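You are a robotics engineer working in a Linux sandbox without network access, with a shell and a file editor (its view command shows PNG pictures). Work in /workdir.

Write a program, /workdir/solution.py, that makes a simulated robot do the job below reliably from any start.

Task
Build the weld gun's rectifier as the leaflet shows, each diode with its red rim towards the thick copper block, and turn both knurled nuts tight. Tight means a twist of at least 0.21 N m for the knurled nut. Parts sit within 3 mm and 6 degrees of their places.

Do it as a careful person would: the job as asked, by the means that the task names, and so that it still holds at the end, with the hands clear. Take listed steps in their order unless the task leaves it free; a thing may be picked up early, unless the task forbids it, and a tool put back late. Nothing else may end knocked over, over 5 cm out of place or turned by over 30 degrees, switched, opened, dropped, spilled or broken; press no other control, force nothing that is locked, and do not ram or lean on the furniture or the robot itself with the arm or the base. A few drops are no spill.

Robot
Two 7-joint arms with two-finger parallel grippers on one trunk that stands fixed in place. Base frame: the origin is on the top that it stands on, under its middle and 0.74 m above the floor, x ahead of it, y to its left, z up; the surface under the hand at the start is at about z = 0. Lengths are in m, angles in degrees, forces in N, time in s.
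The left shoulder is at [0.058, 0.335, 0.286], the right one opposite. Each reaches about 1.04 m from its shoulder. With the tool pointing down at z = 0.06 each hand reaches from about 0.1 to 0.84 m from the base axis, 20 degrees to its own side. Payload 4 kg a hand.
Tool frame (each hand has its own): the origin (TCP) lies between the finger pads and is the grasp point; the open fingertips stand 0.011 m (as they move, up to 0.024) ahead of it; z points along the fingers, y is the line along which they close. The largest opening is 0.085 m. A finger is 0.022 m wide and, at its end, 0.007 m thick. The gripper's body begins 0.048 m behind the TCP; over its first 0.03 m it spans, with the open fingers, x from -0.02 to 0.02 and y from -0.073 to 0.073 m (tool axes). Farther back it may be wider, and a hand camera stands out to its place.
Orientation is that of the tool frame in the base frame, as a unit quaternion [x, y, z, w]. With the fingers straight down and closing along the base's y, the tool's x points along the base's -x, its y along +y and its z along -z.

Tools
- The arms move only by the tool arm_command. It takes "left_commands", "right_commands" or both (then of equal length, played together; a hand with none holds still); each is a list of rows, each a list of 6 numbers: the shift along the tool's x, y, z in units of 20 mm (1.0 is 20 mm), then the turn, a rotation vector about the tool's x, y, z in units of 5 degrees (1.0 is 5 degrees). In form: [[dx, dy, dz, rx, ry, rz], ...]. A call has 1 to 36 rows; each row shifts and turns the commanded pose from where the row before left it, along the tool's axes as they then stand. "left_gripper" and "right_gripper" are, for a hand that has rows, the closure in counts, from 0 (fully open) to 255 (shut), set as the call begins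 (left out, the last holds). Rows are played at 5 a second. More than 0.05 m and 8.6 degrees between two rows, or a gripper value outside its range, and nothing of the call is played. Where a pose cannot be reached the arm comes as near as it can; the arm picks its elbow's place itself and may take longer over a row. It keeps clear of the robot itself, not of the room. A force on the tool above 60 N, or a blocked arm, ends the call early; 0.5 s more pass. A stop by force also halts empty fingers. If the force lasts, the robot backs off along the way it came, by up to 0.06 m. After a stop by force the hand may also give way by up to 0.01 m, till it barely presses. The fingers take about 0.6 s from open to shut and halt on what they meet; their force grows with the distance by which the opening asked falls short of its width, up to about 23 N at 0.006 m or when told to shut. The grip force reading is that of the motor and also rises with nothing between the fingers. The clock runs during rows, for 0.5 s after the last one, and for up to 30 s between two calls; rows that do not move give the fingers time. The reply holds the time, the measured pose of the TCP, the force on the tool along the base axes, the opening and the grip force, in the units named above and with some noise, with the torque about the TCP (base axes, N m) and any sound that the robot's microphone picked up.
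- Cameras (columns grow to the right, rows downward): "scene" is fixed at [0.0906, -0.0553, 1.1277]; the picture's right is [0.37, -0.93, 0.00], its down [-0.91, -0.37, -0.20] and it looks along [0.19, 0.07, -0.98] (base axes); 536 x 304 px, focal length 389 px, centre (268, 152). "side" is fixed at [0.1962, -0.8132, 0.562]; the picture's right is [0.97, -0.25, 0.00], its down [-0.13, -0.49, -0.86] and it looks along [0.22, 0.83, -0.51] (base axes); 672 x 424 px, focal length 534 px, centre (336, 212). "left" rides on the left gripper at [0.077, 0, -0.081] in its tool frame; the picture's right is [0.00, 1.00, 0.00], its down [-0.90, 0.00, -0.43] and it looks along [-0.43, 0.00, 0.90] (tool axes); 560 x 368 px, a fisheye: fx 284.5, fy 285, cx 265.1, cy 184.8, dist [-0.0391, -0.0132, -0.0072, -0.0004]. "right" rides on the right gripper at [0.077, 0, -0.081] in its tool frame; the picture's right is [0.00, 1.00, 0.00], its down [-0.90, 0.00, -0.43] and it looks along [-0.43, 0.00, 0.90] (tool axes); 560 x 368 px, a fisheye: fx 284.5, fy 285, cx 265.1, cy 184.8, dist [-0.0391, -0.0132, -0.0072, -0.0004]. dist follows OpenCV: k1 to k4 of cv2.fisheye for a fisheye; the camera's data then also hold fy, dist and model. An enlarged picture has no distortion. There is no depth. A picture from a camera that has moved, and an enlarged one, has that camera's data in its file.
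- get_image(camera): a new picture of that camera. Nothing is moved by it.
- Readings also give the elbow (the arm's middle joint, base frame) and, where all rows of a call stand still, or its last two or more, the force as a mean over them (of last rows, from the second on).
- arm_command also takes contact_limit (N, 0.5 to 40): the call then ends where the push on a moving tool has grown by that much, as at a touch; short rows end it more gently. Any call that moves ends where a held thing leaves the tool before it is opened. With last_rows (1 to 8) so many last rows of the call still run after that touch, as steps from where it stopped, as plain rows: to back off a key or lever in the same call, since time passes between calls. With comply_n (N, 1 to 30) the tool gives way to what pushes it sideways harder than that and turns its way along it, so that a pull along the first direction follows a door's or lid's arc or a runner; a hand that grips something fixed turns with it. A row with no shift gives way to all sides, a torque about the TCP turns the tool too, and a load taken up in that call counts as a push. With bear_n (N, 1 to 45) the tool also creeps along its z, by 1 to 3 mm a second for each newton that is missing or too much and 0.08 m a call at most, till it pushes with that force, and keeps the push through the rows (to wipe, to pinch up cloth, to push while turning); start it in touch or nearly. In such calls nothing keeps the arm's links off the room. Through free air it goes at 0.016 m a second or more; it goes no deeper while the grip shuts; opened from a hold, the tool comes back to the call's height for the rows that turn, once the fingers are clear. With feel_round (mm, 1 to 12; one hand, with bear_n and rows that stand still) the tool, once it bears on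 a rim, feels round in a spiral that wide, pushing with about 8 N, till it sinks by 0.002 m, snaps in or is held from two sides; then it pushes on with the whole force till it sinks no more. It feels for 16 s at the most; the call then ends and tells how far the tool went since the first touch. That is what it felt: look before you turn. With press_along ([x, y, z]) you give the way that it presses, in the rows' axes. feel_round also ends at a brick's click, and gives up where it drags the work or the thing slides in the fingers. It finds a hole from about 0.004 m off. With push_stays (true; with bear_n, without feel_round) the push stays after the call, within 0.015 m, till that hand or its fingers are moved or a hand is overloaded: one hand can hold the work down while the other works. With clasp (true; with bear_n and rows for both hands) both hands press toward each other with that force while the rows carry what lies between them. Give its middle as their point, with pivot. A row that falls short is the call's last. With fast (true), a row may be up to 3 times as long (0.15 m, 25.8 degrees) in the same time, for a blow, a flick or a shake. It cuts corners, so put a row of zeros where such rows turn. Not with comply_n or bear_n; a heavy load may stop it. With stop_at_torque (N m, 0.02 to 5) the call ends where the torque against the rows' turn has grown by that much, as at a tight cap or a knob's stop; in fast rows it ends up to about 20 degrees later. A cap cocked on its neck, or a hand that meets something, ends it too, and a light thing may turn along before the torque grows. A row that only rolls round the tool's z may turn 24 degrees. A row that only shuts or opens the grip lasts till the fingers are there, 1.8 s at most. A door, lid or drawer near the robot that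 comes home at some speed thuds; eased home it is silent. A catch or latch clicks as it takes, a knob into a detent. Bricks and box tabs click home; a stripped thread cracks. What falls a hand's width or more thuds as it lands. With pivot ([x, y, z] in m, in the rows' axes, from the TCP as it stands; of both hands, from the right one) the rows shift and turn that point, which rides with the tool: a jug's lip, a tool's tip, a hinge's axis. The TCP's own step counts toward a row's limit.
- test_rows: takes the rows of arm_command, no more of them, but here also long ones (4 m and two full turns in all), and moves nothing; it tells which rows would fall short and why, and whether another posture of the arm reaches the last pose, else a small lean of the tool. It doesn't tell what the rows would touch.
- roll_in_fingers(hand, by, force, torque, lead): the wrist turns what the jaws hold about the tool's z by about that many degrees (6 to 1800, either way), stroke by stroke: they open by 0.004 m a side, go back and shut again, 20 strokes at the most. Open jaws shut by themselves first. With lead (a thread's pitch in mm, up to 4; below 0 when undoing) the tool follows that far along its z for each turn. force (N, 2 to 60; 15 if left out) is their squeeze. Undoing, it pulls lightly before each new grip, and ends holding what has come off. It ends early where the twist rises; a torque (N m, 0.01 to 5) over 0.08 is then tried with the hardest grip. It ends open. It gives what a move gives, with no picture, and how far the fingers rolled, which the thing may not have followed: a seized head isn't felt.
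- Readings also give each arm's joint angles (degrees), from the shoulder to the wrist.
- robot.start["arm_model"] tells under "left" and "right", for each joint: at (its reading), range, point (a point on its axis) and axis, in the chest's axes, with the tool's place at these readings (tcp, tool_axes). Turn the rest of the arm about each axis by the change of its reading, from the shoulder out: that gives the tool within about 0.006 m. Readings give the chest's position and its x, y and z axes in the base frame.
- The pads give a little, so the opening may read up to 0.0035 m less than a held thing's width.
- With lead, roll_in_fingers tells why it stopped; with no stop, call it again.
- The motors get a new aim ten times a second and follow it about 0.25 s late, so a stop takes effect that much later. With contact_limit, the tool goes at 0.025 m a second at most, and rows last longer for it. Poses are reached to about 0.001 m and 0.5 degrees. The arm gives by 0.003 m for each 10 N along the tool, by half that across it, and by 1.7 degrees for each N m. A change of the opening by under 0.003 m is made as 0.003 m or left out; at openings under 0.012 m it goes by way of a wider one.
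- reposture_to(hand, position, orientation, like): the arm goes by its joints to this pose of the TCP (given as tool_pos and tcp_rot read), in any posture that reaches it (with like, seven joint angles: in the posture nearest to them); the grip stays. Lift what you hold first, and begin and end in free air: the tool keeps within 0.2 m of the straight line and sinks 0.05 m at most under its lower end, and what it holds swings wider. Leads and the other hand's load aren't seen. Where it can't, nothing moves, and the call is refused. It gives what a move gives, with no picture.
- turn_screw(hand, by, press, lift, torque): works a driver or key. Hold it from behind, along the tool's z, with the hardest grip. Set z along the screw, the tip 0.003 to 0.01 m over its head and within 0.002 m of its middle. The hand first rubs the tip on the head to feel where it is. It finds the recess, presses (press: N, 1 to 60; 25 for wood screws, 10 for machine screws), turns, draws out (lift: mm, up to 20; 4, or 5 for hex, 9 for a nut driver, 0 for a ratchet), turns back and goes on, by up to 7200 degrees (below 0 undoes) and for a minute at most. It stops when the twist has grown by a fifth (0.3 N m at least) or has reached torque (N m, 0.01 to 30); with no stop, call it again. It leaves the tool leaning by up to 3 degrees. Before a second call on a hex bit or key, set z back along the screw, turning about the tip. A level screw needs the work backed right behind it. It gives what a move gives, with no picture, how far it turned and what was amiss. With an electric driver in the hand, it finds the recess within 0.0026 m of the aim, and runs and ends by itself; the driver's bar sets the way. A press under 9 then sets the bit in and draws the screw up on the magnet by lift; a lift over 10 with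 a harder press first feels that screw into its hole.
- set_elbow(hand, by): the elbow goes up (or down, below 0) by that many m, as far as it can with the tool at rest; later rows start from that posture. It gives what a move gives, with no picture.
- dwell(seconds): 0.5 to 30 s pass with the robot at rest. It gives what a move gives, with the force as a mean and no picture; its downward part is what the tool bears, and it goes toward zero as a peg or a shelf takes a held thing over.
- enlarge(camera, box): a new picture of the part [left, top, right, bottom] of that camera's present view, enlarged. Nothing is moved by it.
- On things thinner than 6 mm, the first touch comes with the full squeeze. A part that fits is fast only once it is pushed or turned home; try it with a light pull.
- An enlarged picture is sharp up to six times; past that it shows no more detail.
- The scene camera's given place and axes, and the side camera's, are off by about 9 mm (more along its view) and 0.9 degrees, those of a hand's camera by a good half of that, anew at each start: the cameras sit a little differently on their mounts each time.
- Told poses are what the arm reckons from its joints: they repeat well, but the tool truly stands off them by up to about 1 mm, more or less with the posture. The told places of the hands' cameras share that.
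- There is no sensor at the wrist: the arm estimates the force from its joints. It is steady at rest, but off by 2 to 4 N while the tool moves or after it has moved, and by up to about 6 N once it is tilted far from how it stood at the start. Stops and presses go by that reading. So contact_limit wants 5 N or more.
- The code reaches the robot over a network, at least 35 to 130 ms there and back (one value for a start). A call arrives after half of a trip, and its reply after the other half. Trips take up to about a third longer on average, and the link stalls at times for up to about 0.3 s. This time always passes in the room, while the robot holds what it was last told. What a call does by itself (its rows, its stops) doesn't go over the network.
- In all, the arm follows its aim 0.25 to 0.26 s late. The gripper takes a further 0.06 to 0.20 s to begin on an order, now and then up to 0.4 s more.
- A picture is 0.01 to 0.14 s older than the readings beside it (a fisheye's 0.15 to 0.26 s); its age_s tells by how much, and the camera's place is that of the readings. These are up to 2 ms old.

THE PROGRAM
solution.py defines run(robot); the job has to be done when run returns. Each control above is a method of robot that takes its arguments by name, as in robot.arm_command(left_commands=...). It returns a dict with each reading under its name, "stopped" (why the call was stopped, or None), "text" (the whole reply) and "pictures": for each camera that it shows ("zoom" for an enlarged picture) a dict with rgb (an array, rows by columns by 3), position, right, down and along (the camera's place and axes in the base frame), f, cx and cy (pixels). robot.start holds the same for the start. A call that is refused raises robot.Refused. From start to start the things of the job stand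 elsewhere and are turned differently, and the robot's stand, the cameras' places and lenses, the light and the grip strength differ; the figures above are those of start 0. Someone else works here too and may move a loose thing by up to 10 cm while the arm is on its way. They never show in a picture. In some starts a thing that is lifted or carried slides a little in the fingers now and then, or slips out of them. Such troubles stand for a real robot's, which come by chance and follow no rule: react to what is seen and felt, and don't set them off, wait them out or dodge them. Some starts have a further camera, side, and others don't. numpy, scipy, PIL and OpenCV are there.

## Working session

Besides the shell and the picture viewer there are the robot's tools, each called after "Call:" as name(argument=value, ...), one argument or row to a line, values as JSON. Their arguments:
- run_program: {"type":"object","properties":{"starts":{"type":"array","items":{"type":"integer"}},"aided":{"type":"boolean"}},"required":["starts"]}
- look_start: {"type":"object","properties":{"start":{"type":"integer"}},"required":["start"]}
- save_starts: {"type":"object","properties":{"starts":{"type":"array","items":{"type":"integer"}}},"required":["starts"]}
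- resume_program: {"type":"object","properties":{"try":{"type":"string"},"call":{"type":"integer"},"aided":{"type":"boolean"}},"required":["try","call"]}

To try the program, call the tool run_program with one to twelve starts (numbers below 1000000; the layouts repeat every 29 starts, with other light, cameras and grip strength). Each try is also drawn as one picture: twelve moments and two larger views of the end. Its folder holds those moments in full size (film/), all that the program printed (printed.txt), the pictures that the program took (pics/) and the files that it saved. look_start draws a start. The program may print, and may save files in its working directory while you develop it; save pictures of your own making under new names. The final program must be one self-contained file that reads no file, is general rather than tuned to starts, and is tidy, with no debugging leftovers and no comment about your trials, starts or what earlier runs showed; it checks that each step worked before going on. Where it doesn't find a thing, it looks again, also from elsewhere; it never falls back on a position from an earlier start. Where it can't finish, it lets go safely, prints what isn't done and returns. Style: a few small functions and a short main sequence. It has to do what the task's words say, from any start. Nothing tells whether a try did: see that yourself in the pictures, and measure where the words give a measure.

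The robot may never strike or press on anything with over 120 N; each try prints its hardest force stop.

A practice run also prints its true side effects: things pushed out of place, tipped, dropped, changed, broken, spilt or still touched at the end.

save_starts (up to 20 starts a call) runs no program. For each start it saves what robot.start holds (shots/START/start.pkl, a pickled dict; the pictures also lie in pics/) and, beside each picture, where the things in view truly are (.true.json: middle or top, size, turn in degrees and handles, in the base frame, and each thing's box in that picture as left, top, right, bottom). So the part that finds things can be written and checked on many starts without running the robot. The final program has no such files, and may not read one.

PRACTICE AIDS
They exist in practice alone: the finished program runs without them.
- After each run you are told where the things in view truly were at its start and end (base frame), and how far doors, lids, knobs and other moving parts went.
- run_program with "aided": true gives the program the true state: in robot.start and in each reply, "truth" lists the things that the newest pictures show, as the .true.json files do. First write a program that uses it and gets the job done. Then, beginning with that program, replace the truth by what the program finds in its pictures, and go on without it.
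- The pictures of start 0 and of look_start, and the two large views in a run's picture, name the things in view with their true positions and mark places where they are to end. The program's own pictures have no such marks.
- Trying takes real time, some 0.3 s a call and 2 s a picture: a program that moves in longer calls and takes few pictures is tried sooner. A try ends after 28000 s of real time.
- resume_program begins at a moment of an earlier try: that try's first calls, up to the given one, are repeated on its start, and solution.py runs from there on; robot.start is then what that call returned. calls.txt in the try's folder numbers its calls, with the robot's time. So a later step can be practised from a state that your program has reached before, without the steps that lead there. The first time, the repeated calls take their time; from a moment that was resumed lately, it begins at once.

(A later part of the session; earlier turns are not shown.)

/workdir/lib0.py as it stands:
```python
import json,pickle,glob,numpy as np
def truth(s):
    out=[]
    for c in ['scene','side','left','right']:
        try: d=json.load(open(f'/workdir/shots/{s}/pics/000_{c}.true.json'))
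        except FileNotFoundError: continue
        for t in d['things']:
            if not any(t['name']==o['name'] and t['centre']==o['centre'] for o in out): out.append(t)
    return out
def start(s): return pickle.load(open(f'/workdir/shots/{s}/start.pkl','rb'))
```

```bash
cd /workdir; python3 - <<'E'
from lib0 import *
s=start(0)
for side in ('left','right'):
    m=s['arm_model'][side]
    for k in ('at','range','point','axis'): print(side,k,m[k])
E
```

```text
left at [-17.36, 24.44, -42.0, 89.3, 16.86, 72.85, 152.87]
left range [[-175.0, 175.0], [-126.0, 126.0], [-175.0, 175.0], [2.0, 145.0], [-175.0, 175.0], [-117.0, 117.0], [-175.0, 175.0]]
left point [[0.06, 0.33, -0.1283], [0.0584, 0.3351, 0.0], [0.1396, 0.3672, 0.1916], [0.2204, 0.3875, 0.3849], [0.3953, 0.2911, 0.3249], [0.4852, 0.2448, 0.2935], [0.485, 0.2448, 0.126]]
left axis [[0.0, 0.0, -1.0], [-0.2984, 0.9544, 0.0], [0.3949, 0.1235, 0.9104], [0.3597, 0.891, -0.2769], [0.8501, -0.4353, -0.2963], [0.4558, 0.8901, 0.0001], [-0.0013, 0.0007, -1.0]]
right at [-2.8, 21.24, -39.77, 91.93, 14.04, 72.0, 140.59]
right range [[-175.0, 175.0], [-126.0, 126.0], [-175.0, 175.0], [2.0, 145.0], [-175.0, 175.0], [-117.0, 117.0], [-175.0, 175.0]]
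right point [[0.06, -0.33, -0.1283], [0.0597, -0.3354, 0.0], [0.1356, -0.3455, 0.1961], [0.2081, -0.3441, 0.3937], [0.3576, -0.2131, 0.3306], [0.4353, -0.149, 0.2978], [0.4349, -0.1488, 0.1303]]
right axis [[0.0, 0.0, 1.0], [0.0489, 0.9988, 0.0], [-0.3619, 0.0177, -0.932], [-0.5579, 0.7969, 0.2318], [-0.7342, -0.6042, 0.3098], [-0.6351, 0.7724, 0.0011], [0.0014, -0.0003, 1.0]]
```

```bash
cd /workdir && ls && wc -l src/* && cat build.sh && cat dbg.py dbg_end.py
```

```text
base.py
build.sh
dbg.py
dbg_end.py
dims.py
dims2.py
dims3.py
dtest.py
e1.py
e2.py
e3.py
e4.py
e5.py
ebase.py
leaf.py
lib0.py
mont.py
off.py
pics
plotlay.py
rl.py
runs
shots
solution.py
src
start0
stats.py
sub.py
t1.py
t2.py
t3.py
t4.py
t5.py
t6.py
tmp
tr.py
  198 src/a_geom.py
  168 src/b_parts.py
  189 src/c_vision.py
  194 src/d_arm.py
  172 src/e_route.py
  222 src/f_find.py
  119 src/g_fallen.py
  179 src/h_plan.py
  374 src/i_handle.py
 1815 total
#!/bin/bash
# usage: build.sh [extra files]  -> solution.py
cd /workdir; cat src/[a-z]_*.py "$@" > solution.py; python3 -c "import ast;ast.parse(open('/workdir/solution.py').read())" && wc -l solution.py


# DEBUG
import pickle, time
np.set_printoptions(precision=2, suppress=True, linewidth=200)
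_D = dict(cell=None, n=0, t0=time.time())
_LOG = open('log.txt', 'w')
def _fmt(x):
    if isinstance(x, np.ndarray) and x.shape == (4, 4):
        return '(%.1f %.1f %.1f y%.1f t%.1f)' % (*x[:3, 3] * 1000, yaw_of(x), np.degrees(np.arccos(min(1, abs(x[2, 2])))))
    if isinstance(x, np.ndarray) and x.shape == (6,) and np.abs(x[:3]).max() < .2:
        return '[%.1f %.1f %.1f | %.1f %.1f %.1f]' % (*x[:3] * 1000, *x[3:])
    if isinstance(x, float): return '%.3f' % x
    return str(x)
def log(*a, picture=None, shape=None, fit=None):
    c = _D['cell']; tag = ''
    if picture is not None:
        _D['n'] += 1; tag = '#%d' % _D['n']
        im = picture.smooth.clip(0, 255).astype(np.uint8).copy()
        for u in visible_edges(picture, shape, fit, [])[1]: im[int(u[1] + .5), int(u[0] + .5)] = (255, 0, 255)
        cv2.imwrite('see%03d.jpg' % _D['n'], im[..., ::-1])
    print('%.0f' % (c.readings['t'] if c else 0), *map(_fmt, a), tag, file=_LOG, flush=True)
_init = Cell.__init__
def _i(s, r): _D['cell'] = s; _init(s, r)
Cell.__init__ = _i
_go = go
def go(arm, goal):
    _go(arm, goal)
    e = np.linalg.norm(arm.read('elbow') - linkage(arm.side, posture(arm.side, arm.tool))[0])
    log(' go', arm.side[0], goal, 'elbow %.2f' % e, arm.read('joint angles').round().astype(int))
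_run = run
def run(robot):
    import traceback
    try: _run(robot)
    except Exception as e:
        log(traceback.format_exc()); print('EXC', repr(e))
    log('real %.0f cpu %.0f' % (time.time() - _D['t0'], time.process_time()))
```

```bash
cd /workdir && cat src/a_geom.py src/b_parts.py
```

```text
"""Builds the weld gun's rectifier with two arms, by sight and touch."""
from collections import namedtuple
from contextlib import contextmanager, suppress
from dataclasses import dataclass, replace
from functools import lru_cache
from itertools import islice, product

import cv2
import numpy as np
from scipy.ndimage import maximum_filter1d
from scipy.optimize import least_squares
from scipy.spatial.transform import Rotation

MM = 0.001


class Trouble(Exception):
    """A step did not work out."""


# ---------------------------------------------------------------- frames (4 x 4, metres and degrees)

def shift(x=0.0, y=0.0, z=0.0):
    frame = np.eye(4)
    frame[:3, 3] = x, y, z
    return frame


def turn(x=0.0, y=0.0, z=0.0):
    frame = np.eye(4)
    frame[:3, :3] = cv2.Rodrigues(np.radians([x, y, z], dtype=float))[0]
    return frame


def inverse(frame):
    return np.linalg.inv(frame)


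def moved(frame, points):
    return np.asarray(points) @ frame[:3, :3].T + frame[:3, 3]


def twist(six):
    return shift(*six[:3]) @ turn(*six[3:])


def six_of(frame):
    return np.r_[frame[:3, 3], Rotation.from_matrix(frame[:3, :3]).as_rotvec(degrees=True)]


def first(items):
    return items[0]


def unit(v):
    return v / np.maximum(np.linalg.norm(v, axis=-1, keepdims=True), 1e-12)


def wrap(angle):
    return (angle + 180) % 360 - 180


def bearing(v):
    return np.degrees(np.arctan2(v[1], v[0]))


def yaw_of(frame):
    return bearing(frame[:2, 0])


def tilt_of(frame):
    return np.degrees(np.arccos(min(frame[2, 2], 1.0)))


def lean_of(tool):
    return bearing([-tool[2, 2], tool[2, 0]])


def apart(a, b):
    """Distance of two frames as seen from above."""
    return np.linalg.norm(a[:2, 3] - b[:2, 3])


def flat(x, y, yaw=0.0, z=0.0):
    return shift(x, y, z) @ turn(z=yaw)


def levelled(frame, z):
    return flat(*frame[:2, 3], yaw_of(frame), z)


def raised(frame, by):
    return shift(z=by) @ frame


def aimed(start, end):
    """A frame at start whose z points at end."""
    v = np.subtract(end, start)
    return flat(*start[:2], bearing(v), start[2]) @ turn(y=bearing([v[2], np.hypot(*v[:2])]))


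def tool_frame(point, yaw, lean=0.0):
    """Fingers down, camera side towards yaw; with lean the fingers point towards that side."""
    return shift(*point) @ turn(z=yaw) @ turn(y=-lean) @ turn(x=180)


# ---------------------------------------------------------------- shapes (sizes in mm)

def box(x0, x1, y0, y1, z0, z1):
    return np.array([[x0, y0], [x1, y0], [x1, y1], [x0, y1]]) * MM, z0 * MM, z1 * MM


def disc(width, z0, z1, x=0.0, y=0.0):
    a = np.arange(24) * np.pi / 12
    return (np.c_[np.cos(a), np.sin(a)] * width / 2 * 1.004 + [x, y]) * MM, z0 * MM, z1 * MM


def outward(outline):
    along = unit(np.roll(outline, -1, 0) - outline)
    return np.c_[along[:, 1], -along[:, 0], np.zeros(len(outline))]


def prism_planes(outline, z0, z1):
    normals = outward(outline)
    return np.vstack([np.c_[normals, -(normals[:, :2] * outline).sum(1)], [0, 0, 1, -z1], [0, 0, -1, z0]])


def rim_edges(outline, z, side, hole=False):
    edges, face = [], np.array([0.0, 0.0, side])
    for a, b, normal in zip(outline, np.roll(outline, -1, 0), outward(outline)):
        count = max(1, int(np.linalg.norm(b - a) / (2.2 * MM)))
        for s in (np.arange(count) + 0.5) / count:
            edges.append([[*(a + s * (b - a)), z], [*unit(b - a), 0], face, -face if hole else normal])
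    return edges


def prism_edges(outline, z0, z1):
    edges, normals = rim_edges(outline, z1, 1) + rim_edges(outline, z0, -1), outward(outline)
    for p, before, after in zip(outline, np.roll(normals, 1, 0), normals):
        edges += [[[*p, z], [0, 0, 1], before, after] for z in np.arange(z0 + 1.5 * MM, z1 - MM, 2.5 * MM)]
    return edges


def solid(prisms, rims=(), rims_below=()):
    """A shape of upright convex prisms, with the rims (width, z, x, y) of holes in their upper or lower faces."""
    edges = [edge for prism in prisms for edge in prism_edges(*prism)]
    for side, group in ((1, rims), (-1, rims_below)):
        for width, z, *centre in group:
            edges += rim_edges(disc(width, z, z, *centre)[0], z * MM, side, hole=True)
    hulls = [np.array([[*p, z] for z in (z0, z1) for p in outline]) for outline, z0, z1 in prisms]
    return Shape([prism_planes(*prism) for prism in prisms], hulls, np.array(edges))


def joined(*pieces):
    """One shape of several, each with its frame."""
    edges = [np.concatenate([moved(frame, shape.edges[:, :1]), shape.edges[:, 1:] @ frame[:3, :3].T], axis=1)
             for shape, frame in pieces]
    return Shape([planes @ inverse(frame) for shape, frame in pieces for planes in shape.planes],
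                 [moved(frame, hull) for shape, frame in pieces for hull in shape.hulls], np.concatenate(edges))


class Shape:
    """Convex bodies, by their planes and their corners, and points on their edges with the tangent and both faces."""

    def __init__(self, planes, hulls, edges):
        self.planes, self.hulls, self.edges = planes, hulls, edges
        self.points, self.tangents, self.face_a, self.face_b = np.moveaxis(edges, 1, 0)
        self.sharp = (self.face_a * self.face_b).sum(1) < 0.5
        self.corners = np.vstack(hulls)
        self.middle = (self.corners.min(0) + self.corners.max(0)) / 2
        self.radius = np.linalg.norm(self.corners - self.middle, axis=1).max()
        self.height = self.corners[:, 2].max()
        cores = [hull.mean(0) for hull in hulls]
        self.probes = np.vstack([self.corners, cores, self.points[::1 + len(self.points) // 400]])

    def lowest(self, frame):
        return moved(frame, self.corners)[:, 2].min()

    def grounded(self, frame):
        """The frame put down on the bench, if it nearly is."""
        return raised(frame, -self.lowest(frame)) if self.lowest(frame) < 3 * MM else frame

    def distance(self, points):
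        """Lower bound of the points' distance from the shape."""
        return np.min([(points @ p[:, :3].T + p[:, 3]).max(-1) for p in self.planes], axis=0)

    def hides(self, points, eye, grow):
        """Which of the points the shape, grown by that much, hides from the eye."""
        hidden = np.zeros(len(points), bool)
        if (np.linalg.norm(np.cross(unit(points - eye), self.middle - eye), axis=1) > self.radius + 2 * grow).all():
            return hidden
        for planes in (p for p in self.planes if (p @ [*eye, 1]).max() > 0.012):
            start = points @ planes[:, :3].T + planes[:, 3] - grow
            rate = (eye - points) @ planes[:, :3].T + 1e-12
            cross = -start / rate
            enter = np.where(rate < 0, cross, 0).max(1).clip(0)
            hidden |= enter < np.where(rate > 0, cross, 1).min(1).clip(max=1)
        return hidden


# ---------------------------------------------------------------- the parts (sizes in mm)

# Ranges of brightness, redness and blueness, each as a log ratio to the bench's own blue.
COLOURS = {
    'bench': [(-0.8, 0.32, -0.13, 0.11, -0.1, 0.1)],
    'black': [(-9, -0.45, 0.06, 0.33, -0.3, -0.03)],
    'green': [(-0.7, 9, -9, -0.03, -9, -0.38)],
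    'copper': [(-0.3, 9, 0.45, 0.95, -0.72, -0.33), (0.35, 9, 0.23, 0.7, -0.65, -0.21)],
    'brown': [(-1.0, 0.08, 0.32, 0.72, -0.6, -0.25)],
    'pale': [(0.16, 9, 0.03, 0.36, -0.38, -0.1)],
    'blue': [(-9, 9, -9, -0.1, 0.13, 9)],
    'cream': [(-0.8, 9, 0.16, 0.42, -0.75, -0.32)],
    'brass': [(-1.0, 9, 0.22, 0.58, -9, -0.62), (0.3, 9, 0.2, 0.5, -9, -0.42)],
    'paper': [(0.0, 9, 0.19, 0.4, -0.42, -0.25)],
    'red': [(-0.8, 9, 0.55, 9, -0.36, 0.0)],
}


def ring(width, z):
    a = np.arange(16) * np.pi / 8
    return np.c_[np.cos(a) * width / 2, np.sin(a) * width / 2, np.full(16, z)] * MM


def dots(xs, ys, zs):
    return np.array([[x, y, z] for x in xs for y in ys for z in zs]) * MM


def border(x, y, z):
    return np.vstack([dots(np.linspace(-x, x, 8), (-y, y), [z]), dots((-x, x), np.linspace(-y, y, 6)[1:-1], [z])])


@dataclass(frozen=True, eq=False)
class Kind:
    name: str
    count: int
    shape: Shape
    marks: tuple        # (colour, points, whether they have it); the first two find the part in a coarse picture
    width: float        # between the fingers, which close along the part's y
    grip: tuple         # the middle of what the fingers hold
    tips: float = 2.0   # height of the fingertips over the part's underside
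    yaws: tuple = (0,)  # the turns of the hand with which it can be held, besides those that its period gives
    period: int = 0     # the turn after which it looks the same; 0 for round parts
    faces: tuple = ()   # marks that tell its top from its underside
    lean: float = 20    # how far the hand may lean when it builds the part in
    lift: float = 0.03  # how far it has to rise to be free, in m
    spare: float = 14   # how much wider the fingers open

    @property
    def gape(self):
        return min(self.width + self.spare, 85) * MM

    @property
    def over(self):
        """The frame of the part turned over."""
        return shift(z=self.shape.height) @ turn(y=180)


def copper(name, count, thick, nozzles):
    prisms = [box(-54, 54, -24, 24, 0, thick), box(-14, 14, 24, 48, 0, thick), disc(6, thick, thick + 4)]
    prisms += [box(x - 3.5, x + 3.5, 24, 42, 3, 9) for x in (-30, 30) if nozzles]
    shape = solid(prisms, [(16, thick, 42), (16, thick, -42), (9.3, thick, 0, 36)],
                  [(16, 0, 42), (16, 0, -42), (9.3, 0, 0, 36)])
    marks = (('copper', border(50, 20, thick), True), ('copper', border(60, 30, thick / 2), False),
             ('copper', dots((-10, 10), (29, 36, 43), [thick]), True),
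             ('brass', dots((-30, 30), (30, 34, 38), [6]), nozzles))
    faces = ('copper', ring(2, thick + 3.5), False), ('copper', ring(2, 0), True)
    return Kind(name, count, shape, marks, width=72, grip=(0, 12, thick / 2), yaws=(0, 180), period=360, faces=faces)


STUD_X, STUD_TOP = 42, 111
STUDS = [disc(*size, x) for x in (-STUD_X, STUD_X) for size in ((8, 12, STUD_TOP - 1), (6, STUD_TOP - 1, STUD_TOP))]
BASE = Kind('tie plate', 1, solid([box(-58, 58, -28, 28, 0, 12), *STUDS]),
            (('black', border(53, 23, 12), True), ('black', border(65, 35, 6), False)),
            width=8, grip=(STUD_X, 0, 85), tips=70, yaws=(90, 270), period=180, lift=0.012)
SLEEVE = Kind('sleeve', 2, solid([disc(14, 0, 75)], [(9, 75)], [(9, 0)]),
              (('cream', dots([0], [0], range(8, 70, 6)), True), ('cream', ring(30, 75), False),
               ('cream', ring(11.5, 75), True)), width=14, grip=(0, 0, 59), tips=45, lean=56, lift=0.048)
BOARD = Kind('insulating board', 1,
             solid([box(-56, 56, -26, 26, 0, 4)], [(16, 4, 42), (16, 4, -42)], [(16, 0, 42), (16, 0, -42)]),
             (('green', border(52, 22, 4), True), ('green', border(62, 32, 2), False)),
             width=52, grip=(0, 0, 2), tips=-1, period=180, lift=0.02)
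PLATE = copper('thin copper plate', 2, 8, nozzles=False)
BLOCK = copper('thick copper block', 1, 12, nozzles=True)
DIODE_SHAPE = solid([disc(33.3, 0, 1), disc(45, 1, 9.5), disc(48, 9.5, 13), disc(33.3, 13, 14)], [(9, 14)], [(9, 0)])
DIODE = Kind('diode', 2, DIODE_SHAPE,
             (('red', ring(41, 13), True), ('red', ring(60, 8), False), ('pale', ring(20, 14), True)),
             width=48, grip=(0, 0, 7), faces=(('red', ring(40, 13), True), ('red', ring(39, 1), False)))
TURNED_DIODE = Kind('turned diode', 2, joined((DIODE_SHAPE, DIODE.over)),
                    (('pale', ring(36, 13), True), ('pale', ring(60, 8), False), ('red', ring(38, 13), False)),
                    width=45, grip=(0, 0, 9), tips=6, faces=(('red', ring(39, 13), False), ('red', ring(40, 1), True)))
PUCK = Kind('thrust puck', 1, solid([disc(40, 0, 9.5), disc(13.5, 9.5, 14)], (), [(9, 0)]),
            (('brown', ring(32, 10), True), ('brown', ring(54, 5), False), ('brown', ring(8, 14), True)),
            width=40, grip=(0, 0, 5))
SPRING = Kind('disc spring', 1, solid([disc(44, 0, 2.5), disc(17, 2.5, 6)]),
              (('blue', ring(32, 4), True), ('blue', ring(54, 0), False)),
              width=44, grip=(0, 0, 1.5), tips=-2, lift=0.02)
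YOKE = Kind('yoke', 1,
            solid([box(-58, 58, -14, 14, 0, 12)], [(10, 12, 42), (10, 12, -42)], [(10, 0, 42), (10, 0, -42)]),
            (('pale', border(54, 10, 12), True), ('pale', border(65, 21, 6), False)),
            width=28, grip=(0, 0, 6), period=180)
NUT = Kind('knurled nut', 2, solid([disc(17, 0, 6), disc(28, 6, 17)], [(10.3, 17)], [(10.3, 0)]),
           (('brass', ring(20, 17), True), ('brass', ring(42, 10), False)), width=28, grip=(0, 0, 11), tips=4, lean=2)
KINDS = (BASE, BLOCK, PLATE, BOARD, DIODE, YOKE, PUCK, SPRING, NUT, SLEEVE)

# What a part counts as when it lies on its other face.
TURNED_OVER = {DIODE: TURNED_DIODE, TURNED_DIODE: DIODE, SLEEVE: SLEEVE, BOARD: BOARD, YOKE: YOKE}

# The leaflet's steps: each part, its place on the tie plate, and the height at which it meets what guides it there.
# A nut's place is where its thread begins.
Step = namedtuple('Step', 'kind place gate')
STEPS = [Step(kind, flat(x * MM, 0, yaw, z * MM), gate * MM) for kind, x, yaw, z, gate in (
    (SLEEVE, -STUD_X, 0, 12.5, STUD_TOP), (SLEEVE, STUD_X, 0, 12.5, STUD_TOP), (BOARD, 0, 0, 12.5, 87.5),
    (PLATE, 0, 0, 16.5, 87.5), (DIODE, 0, 0, 24.5, 28.5), (BLOCK, 0, 180, 38.5, 87.5), (TURNED_DIODE, 0, 0, 50.5, 54.5),
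    (PLATE, 0, 0, 64.5, 87.5), (PUCK, 0, 0, 72.5, 76.5), (SPRING, 0, 0, 82, 86), (YOKE, 0, 0, 88, STUD_TOP),
    (NUT, -STUD_X, 0, 106.3, STUD_TOP), (NUT, STUD_X, 0, 106.3, STUD_TOP))]
NUT_SEAT, PITCH, TIGHT = 100 * MM, 1.25, 0.33

# What the sleeves, the board and the spring are laid out on: its height and its shape.
STANDS = {SLEEVE: (6, solid([box(-19, 19, -19, 19, 0, 7), disc(8, 7, 40)])),
          BOARD: (14, solid([box(-50, 50, -20, 20, 0, 14)])),
          SPRING: (14, solid([box(-26, 26, -26, 26, 0, 8), disc(40, 8, 14)]))}

# The leaflet's frame lies under the middle of its lower edge, with x pointing behind it.
LEAFLET = solid([(np.array([[0, 0], [195, 0], [147, 268]]) * MM, -212 * MM, 212 * MM)])
LEAFLET_UPRIGHT = turn(x=90)
WALL = solid([box(155, 255, -1000, 1000, 0, 450)])


def leaflet_marks(margin):
    """Paper within the leaflet's lower edge and bare bench around it."""
    along = np.linspace(margin - 210, 210 - margin, 8)
    return (('paper', dots([0.48 * margin], along, [0.88 * margin]), True), ('bench', dots([-margin], along, [0]), True),
            *(('bench', dots((0, 15, 30), [side * (210 + margin)], [0]), True) for side in (1, -1)),
            *(('paper', dots([0], [side * (210 - margin)], [0]) + np.outer((.05, .2, .35, .5, .65), [.147, 0, .266]), True)
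              for side in (1, -1)))


@dataclass(eq=False)
class Part:
    kind: Kind
    pose: np.ndarray
    step: Step = None  # the step that it fills, once it is built in
    fallen: bool = False
    tight: bool = False

    @property
    def shape(self):
        return self.kind.shape

    @property
    def askew(self):
        return tilt_of(self.pose) > 0.1

    def counts_as(self, kind):
        return kind in (self.kind, TURNED_OVER.get(self.kind))

    def lay(self, pose):
        """Notes a measured pose in its plainest form: face up, y level if it is round, level if it nearly is."""
        if pose[2, 2] < 0 and self.kind in TURNED_OVER:
            self.kind, pose = TURNED_OVER[self.kind], pose @ self.kind.over
        if tilt_of(pose) < 3:
            pose = levelled(pose, pose[2, 3])
        elif not self.kind.period:
            pose = min((pose @ turn(z=bearing(pose[2, :2]) + side) for side in (0, 180)),
                       key=lambda p: np.linalg.norm(p - pose))
        self.pose = self.shape.grounded(pose)
```

```bash
cd /workdir && cat src/c_vision.py src/d_arm.py
```

```text
# ---------------------------------------------------------------- pictures: colours

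class Picture:
    """A picture with its camera's frame, corrected by the mount's measured error."""

    def __init__(self, data, mount=np.eye(4), bench=None):
        self.told = shift(*data['position'])
        axes = np.c_[data['right'], data['down'], data['along']]
        self.told[:3, :3] = Rotation.from_matrix(axes).as_matrix()
        self.frame = self.told @ mount
        self.focal = np.array([data['f'], data.get('fy', data['f'])])
        self.centre = np.array([data['cx'], data['cy']]) - 0.5
        self.fisheye = data.get('dist')
        self.bench = bench
        self.smooth = cv2.GaussianBlur(data['rgb'].astype(np.float32), (0, 0), 0.9)
        self.open = np.ones(self.smooth.shape[:2], np.uint8)
        self.screens = []

    def project(self, points, frame=None):
        p = moved(inverse(self.frame if frame is None else frame), points)
        if self.fisheye is None:
            return p[..., :2] / np.maximum(p[..., 2:], 1e-3) * self.focal + self.centre
        radius = np.linalg.norm(p[..., :2], axis=-1, keepdims=True) + 1e-12
        angle = np.arctan2(radius, p[..., 2:]).clip(max=1.3)
        bent = angle * np.polyval([*self.fisheye[::-1], 1], angle ** 2)
        return p[..., :2] / radius * bent * self.focal + self.centre

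    def scale(self, pose):
        """Pixels to the metre at the distance of a pose."""
        return self.focal[0] / np.linalg.norm(self.frame[:3, 3] - pose[:3, 3])

    def holds(self, pixels, border=4):
        return ((pixels > border) & (pixels < np.array(self.open.shape[::-1]) - 1 - border)).all(-1)

    def covered_by(self, shapes):
        """The pixels that these shapes cover."""
        covered = np.zeros_like(self.open)
        for shape, frame in shapes:
            for hull in shape.hulls:
                corners = moved(frame, np.linspace(*np.split(hull, 2), 4).reshape(-1, 3))
                corners = corners[moved(inverse(self.frame), corners)[:, 2] > 0.03]
                if len(corners) > 2:
                    cv2.fillConvexPoly(covered, cv2.convexHull(self.project(corners).astype(np.int32)), 1)
        return covered

    def blank(self, shapes):
        """Leaves what these shapes cover out of the search for colours."""
        self.open &= 1 - self.covered_by(shapes)
        return self

    def colours(self, points):
        """The colours at a table of points, and which of them are in view."""
        pixels = self.project(points).astype(np.float32)
        return sample(self.smooth, pixels), cv2.remap(self.open, pixels, None, cv2.INTER_NEAREST) > 0

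    def likeness(self, colour, points):
        rgb, in_view = self.colours(points)
        return alikeness(tones(rgb) - self.bench, colour) * in_view, in_view


def sample(image, pixels):
    return cv2.remap(image, pixels.astype(np.float32), None, cv2.INTER_LINEAR, borderMode=cv2.BORDER_REPLICATE)


def tones(rgb):
    """Brightness, redness and blueness."""
    red, green, blue = np.moveaxis(np.log(rgb + 8), -1, 0)
    return np.stack([(red + green + blue) / 3, red - green, blue - green], -1)


def alikeness(tone, colour):
    soft = np.array([0.16, 0.08, 0.08])
    within = [np.minimum(tone - ends[::2], ends[1::2] - tone) / soft + 0.8 for ends in COLOURS[colour]]
    return np.min(within, axis=-1).max(0).clip(0, 1)


def bench_tone(picture):
    """The colour of the bench where it shines least; it is mostly bare just ahead of the shoulders."""
    rgb, in_view = picture.colours(dots(range(150, 500, 10), range(-300, 301, 10), [0])[None])
    tone = tones(rgb[in_view])
    tone = tone[np.argsort(tone @ [0, 1, -1])]
    return np.median(tone[len(tone) // 20:len(tone) // 3], axis=0)


def resemblance(pictures, marks, pose, offsets=np.zeros((1, 3))):
    """How well the colours fit the marks, from 0 to 1, for each offset of the pose."""
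    score = np.ones(len(offsets))
    for colour, points, has in marks:
        alike, seen = np.sum([p.likeness(colour, moved(pose, points) + offsets[:, None]) for p in pictures], axis=0)
        share = (alike / seen.clip(1)).sum(1) / (seen > 0).sum(1).clip(0.7 * len(points))
        score *= share if has else 1 - share
    return score


def scan(pictures, marks, pose, span, turns, steps=15):
    """Slides and turns the marks in their own plane to where their colours fit best."""
    offsets = np.mgrid[-span:span:steps * 1j, -span:span:steps * 1j].reshape(2, -1).T @ pose[:3, :2].T
    scores = np.array([resemblance(pictures, marks, pose @ turn(z=angle), offsets) for angle in turns])
    near_best = scores >= 0.95 * scores.max()
    i = (scores * near_best).sum(1).argmax()
    return shift(*offsets[near_best[i]].mean(0)) @ pose @ turn(z=turns[i]), scores.max()


# ---------------------------------------------------------------- pictures: edges

def hidden(picture, points, screens):
    """Which of the points lie behind one of the screens."""
    eye, covered = picture.frame[:3, 3], np.zeros(len(points), bool)
    points = points + unit(eye - points) * 1.5 * MM
    for shape, frame in screens:
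        back = inverse(frame)
        covered |= shape.hides(moved(back, points), moved(back, eye), 0.5 * MM)
    return covered


def visible_edges(picture, shape, pose, screens, outline_only=False):
    """The shape's edge points that the picture should show, with their pixels and the normals there."""
    eye = moved(inverse(pose), picture.frame[:3, 3])
    ray = unit(eye - shape.points)
    a, b = (shape.face_a * ray).sum(1), (shape.face_b * ray).sum(1)
    keep = ((a > 0) != (b > 0)) & (((shape.face_a * shape.face_b).sum(1) > -0.9) | (a > 0))
    if not outline_only:
        keep |= shape.sharp & (np.minimum(a, b) > 0.2)
    points, tangents = shape.points[keep], shape.tangents[keep]
    world = moved(pose, points)
    pixels = picture.project(world)
    along = unit(picture.project(moved(pose, points + tangents * 0.2 * MM)) - pixels)
    keep = (~shape.hides(points + ray[keep] * 0.5 * MM, eye, -0.1 * MM) & ~hidden(picture, world, screens)
            & picture.holds(pixels))
    return points[keep], pixels[keep], np.c_[-along[:, 1], along[:, 0]][keep]


def nearest_edges(picture, pixels, normals, reach):
    """For each pixel, the offset along its normal to the colour step that fits best, and that step's size."""
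    steps = np.arange(-int(reach) - 3, int(reach) + 4)
    profile = sample(picture.smooth, pixels[:, None] + normals[:, None] * steps[:, None])
    slope = np.linalg.norm(profile[:, 2:] - profile[:, :-2], axis=2)
    before, here, after = slope[:, :-2], slope[:, 1:-1], slope[:, 2:]
    merit = np.sqrt(here) * ((here >= before) & (here >= after)) * np.exp(-(steps[2:-2] / reach) ** 2)
    rows, best = np.arange(len(pixels)), merit.argmax(1)
    before, here, after = before[rows, best], here[rows, best], after[rows, best]
    fraction = (0.5 * (before - after) / np.minimum(before - 2 * here + after, -1e-6)).clip(-1, 1)
    return steps[2:-2][best] + fraction, here * (merit.max(1) > 0)


def edge_misses(picture, shape, start, change, reach):
    """For each visible edge point: how it moves with the pose, how far off it is, and how clear its edge is."""
    pose = start @ twist(change)
    points, pixels, normals = visible_edges(picture, shape, pose, picture.screens, reach > 1.2 * MM)
    if not len(points):
        return np.zeros((0, 9))
    scale = picture.scale(pose)
    offsets, sizes = nearest_edges(picture, pixels, normals, max(2.0, reach * scale))
    slopes = [((picture.project(moved(start @ twist(change + n), points)) - pixels) * normals).sum(1) / n.max()
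              for n in np.diag([0.1 * MM] * 3 + [0.1] * 3)]
    return np.c_[np.array(slopes).T / scale, offsets / scale, np.clip((sizes - 3) / 16, 0, 1),
                 np.full(len(points), 0.3 * MM + 0.4 / scale)]


def refine(pictures, shape, pose, slack, searches=(2.5, 1.5, 1.0, 0.6, 0.4, 0.4)):
    """Fits the shape's edges to the pictures; slack (mm, degrees) is how far the pose may be off along its axes.
    Returns the pose and the share of the edges that the pictures bear out."""
    change, slack = np.zeros(6), np.array(slack) * [MM, MM, MM, 1, 1, 1] + 1e-9
    for reach in np.array(searches) * MM:
        table = np.vstack([edge_misses(picture, shape, pose, change, reach) for picture in pictures])
        if len(table) < 12:
            return pose, 0.0
        rows, (misses, trust, allowed) = table[:, :6] * slack, table[:, 6:].T
        left, noise = misses, max(0.12 * MM, reach / 4)
        for _ in range(6):
            w = trust / (1 + (left / noise) ** 2) ** 2 / (3 * noise) ** 2
            step = np.linalg.solve(rows.T @ (rows * w[:, None]) + np.eye(6), rows.T @ (w * misses) - change / slack)
            left = misses - rows @ step
        change = change + step * slack
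    return pose @ twist(change), np.mean((np.abs(left) < allowed) & (trust > 0.15))


def face_fits(pictures, kind, pose):
    """Whether the pictures show the face that the part would turn to them in that pose."""
    for colour, points, has in kind.faces:
        points, votes = moved(pose, points), []
        for picture in pictures:
            alike, in_view = picture.likeness(colour, points[None])
            votes += list(alike[in_view & ~hidden(picture, points, [(kind.shape, pose), *picture.screens])])
        if len(votes) > 4 and (np.mean(votes) > 0.5) != has:
            return False
    return True


# ---------------------------------------------------------------- the arms

SHOULDERS = {'left': np.array([0.06, 0.33, 0.286]), 'right': np.array([0.06, -0.33, 0.286])}
UPPER_ARM, FOREARM, HAND = 0.4209, 0.3143, 0.3095
JOINT_RANGE = np.array([[-150, -60, 16, -160, 6, -158], [150, 120, 141, 160, 113, 158]])
ROW_UNITS = np.array([0.02] * 3 + [5.0] * 3)
OPEN = 85 * MM
MIDDLE = flat(0.4, 0)


def fingertips(opening):
    """How far the fingertips stand ahead of the TCP."""
    return np.interp(opening / MM, [0, 28.7, 51.6, 72.5, 85.3], [23.8, 23.6, 20.4, 15.5, 10.8]) * MM


@lru_cache(maxsize=None)
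def hand_shape(opening_mm):
    half, tip = opening_mm / 2, fingertips(opening_mm * MM) / MM
    wide = max(half + 31, 62)
    prisms = [box(-20, 20, -wide, wide, -100, -48), disc(80, -200, -100), box(66, 100, -15, 15, -114, -80),
              box(36, 80, -12, 12, -128, -100), box(-54, -36, -19, 19, -120, -83), box(33, 77, -46, 46, -162, -140)]
    prisms += [box(-20, 20, half, wide, -48, -30), box(-20, 20, -wide, -half, -48, -30)]
    for thick, back, front in ((7.5, tip - 16, tip), (15, tip - 36, tip - 16), (26, -30, tip - 36)):
        prisms += [box(-11, 11, half, half + thick, back, front), box(-11, 11, -half - thick, -half, back, front)]
    return solid(prisms)


def posture(side, tool):
    """Base, shoulder, elbow and three wrist angles for a tool frame, with the elbow up."""
    wrist = moved(tool, [0, 0, -HAND]) - SHOULDERS[side]
    elbow = np.arccos(np.clip((wrist @ wrist - UPPER_ARM ** 2 - FOREARM ** 2) / (2 * UPPER_ARM * FOREARM), -1, 1))
    shoulder = (bearing([wrist[2], np.hypot(*wrist[:2])])
                - bearing([UPPER_ARM + FOREARM * np.cos(elbow), FOREARM * np.sin(elbow)]))
    forearm = turn(z=bearing(wrist)) @ turn(y=shoulder + np.degrees(elbow))
    m = inverse(forearm) @ tool @ turn(z=180)
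    return np.array([bearing(wrist), shoulder, np.degrees(elbow),
                     bearing(m[:2, 2]), bearing([m[2, 2], np.hypot(*m[:2, 2])]), bearing([-m[2, 0], m[2, 1]])])


def reaches(side, tool, joints=6):
    angles = posture(side, tool)
    return ((angles > JOINT_RANGE[0]) & (angles < JOINT_RANGE[1]))[:joints].all()


def linkage(side, angles):
    """The elbow's place, the wrist's place and the tool frame of a posture."""
    elbow = shift(*SHOULDERS[side]) @ turn(z=angles[0]) @ turn(y=angles[1]) @ shift(z=UPPER_ARM)
    wrist = elbow @ turn(y=angles[2]) @ shift(z=FOREARM)
    tool = wrist @ turn(z=angles[3]) @ turn(y=angles[4]) @ turn(z=angles[5] + 180) @ shift(z=HAND)
    return elbow[:3, 3], wrist[:3, 3], tool


def line(start, end, step=0.04):
    """Frames along a straight move, the start left out."""
    change = six_of(inverse(start) @ end)
    count = 1 + int(max(np.linalg.norm(change[:3]) / step, np.linalg.norm(change[3:]) / min(8.0, 400 * step)))
    return [start @ twist(change * (i + 1) / count) for i in range(count)]


class Arm:
    def __init__(self, cell, side):
        self.cell, self.side = cell, side
        self.shoulder = SHOULDERS[side]
        self.lens = cell.robot.start['pictures'][side]
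        self.camera = inverse(self.tool) @ Picture(self.lens).told
        self.mount, self.bench = np.eye(4), None
        self.load, self.hold = None, None

    @property
    def gripping(self):
        return self.load is not None and (self.load.kind.width - 5) * MM < self.opening < self.load.kind.gape - 4 * MM

    def read(self, name):
        return np.array(self.cell.readings[f'{self.side}_{name}'])

    @property
    def tool(self):
        frame = shift(*self.read('tool_pos'))
        frame[:3, :3] = Rotation.from_quat(self.read('tcp_rot')).as_matrix()
        return frame

    @property
    def opening(self):
        return float(self.read('gripper_width'))

    @property
    def roll(self):
        return self.read('joint angles')[6] * (1 if self.side == 'left' else -1)

    @property
    def other(self):
        return next(arm for arm in self.cell.arms if arm is not self)

    def follow(self, frames, rest=1, **options):
        """Plays the frames as rows. Returns why the arm stopped early, if it did."""
        frames = [self.tool, *frames]
        rows = [(six_of(inverse(a) @ b) / ROW_UNITS).tolist() for a, b in zip(frames, frames[1:])] + [[0] * 6] * rest
        for i in range(0, len(rows), 36):
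            stopped = self.cell.call('arm_command', **{f'{self.side}_commands': rows[i:i + 36]}, **options)
            if stopped:
                return stopped
        return None

    def shun(self, goal):
        """Notes a pose that is not to be tried again for the present step."""
        self.cell.shunned.append((self, goal))

    def shuns(self, tool):
        return any(arm is self and np.abs(six_of(inverse(goal) @ tool) / ROW_UNITS).max() < 0.6
                   for arm, goal in self.cell.shunned)

    def slide(self, goal, step=0.03, **options):
        return self.follow(line(self.tool, goal, step), **options)

    def feel(self, goal, step=MM):
        """Goes towards the goal until it touches something. Returns whether it did."""
        return bool(self.slide(goal, step, contact_limit=7))

    def settle(self, goal, within=0.35 * MM):
        """Takes out what is left of the way. The motors ignore steps under a millimetre, so it comes from afar."""
        for _ in range(3):
            miss = six_of(inverse(self.tool) @ goal)
            if np.linalg.norm(miss[:2]) < within and abs(miss[2]) < 2 * within and np.abs(miss[3:]).max() < 0.4:
                break
            above = goal @ shift(z=-3 * MM)
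            self.follow(line(self.tool, above, 0.01) + [above, goal], rest=2)

    def jaws(self, opening):
        counts = np.interp(opening / MM, [0, 28.7, 51.6, 72.5, 85.3], [255, 170, 100, 40, 0])
        self.follow([], rest=3, **{f'{self.side}_gripper': int(counts)})

    def snapshot(self):
        data = self.cell.robot.get_image(camera=self.side)['pictures'][self.side]
        picture = Picture(data, self.mount, self.bench).blank([hand_of(self)])
        if self.bench is None:
            self.bench = picture.bench = bench_tone(picture)
        return picture

    def zoom(self, points, margin):
        """An enlarged picture of these points, with a margin in metres around them."""
        lens, frame = Picture(self.lens), self.tool @ self.camera @ self.mount
        pixels = lens.project(points, frame)
        margin = margin * lens.focal[0] / np.linalg.norm(points.mean(0) - frame[:3, 3])
        half = np.maximum(np.ptp(pixels, axis=0) / 2 + margin, 36)
        middle, size = (pixels.min(0) + pixels.max(0)) / 2, np.array(lens.open.shape[::-1])
        corners = np.r_[(middle - half).clip(0, size - 40), (middle + half).clip(40, size)]
        reply = self.cell.robot.enlarge(camera=self.side, box=[int(c) for c in corners])
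        return Picture(reply['pictures']['zoom'], self.mount, self.bench)


class Cell:
    """The robot and what it knows of the bench."""

    def __init__(self, robot):
        self.robot, self.readings = robot, dict(robot.start)
        self.arms = [Arm(self, side) for side in SHOULDERS]
        self.parts, self.stands, self.shunned = [], [], []
        self.lost_at, self.in_doubt = MIDDLE, False
        self.fixed = MAST + [(COLUMN, flat(*shoulder[:2])) for shoulder in SHOULDERS.values()]

    def call(self, control, **arguments):
        try:
            reply = getattr(self.robot, control)(**arguments)
        except self.robot.Refused as refusal:
            raise Trouble(f'{control} was refused: {refusal}') from refusal
        self.readings.update(reply)
        return reply['stopped']

    def things(self, *but):
        """The shapes of the parts that are not in a hand."""
        held = [arm.load for arm in self.arms]
        return [(part.shape, part.pose) for part in self.parts if part not in but and part not in held]

    def obstacles(self, *but):
        stands = [stand for stand in self.stands if all(apart(stand[1], part.pose) > 0.01 for part in but)]
        return self.fixed + stands + self.things(*but)

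    @property
    def base(self):
        return next(part for part in self.parts if part.kind is BASE)

    @property
    def stack(self):
        return [part for step in STEPS for part in self.parts if part.step is step]

    @property
    def step(self):
        """The first step of the leaflet that is not done."""
        return next((step for step in STEPS if all(part.step is not step for part in self.parts)), None)

    def place_of(self, step):
        return self.base.pose @ step.place
```

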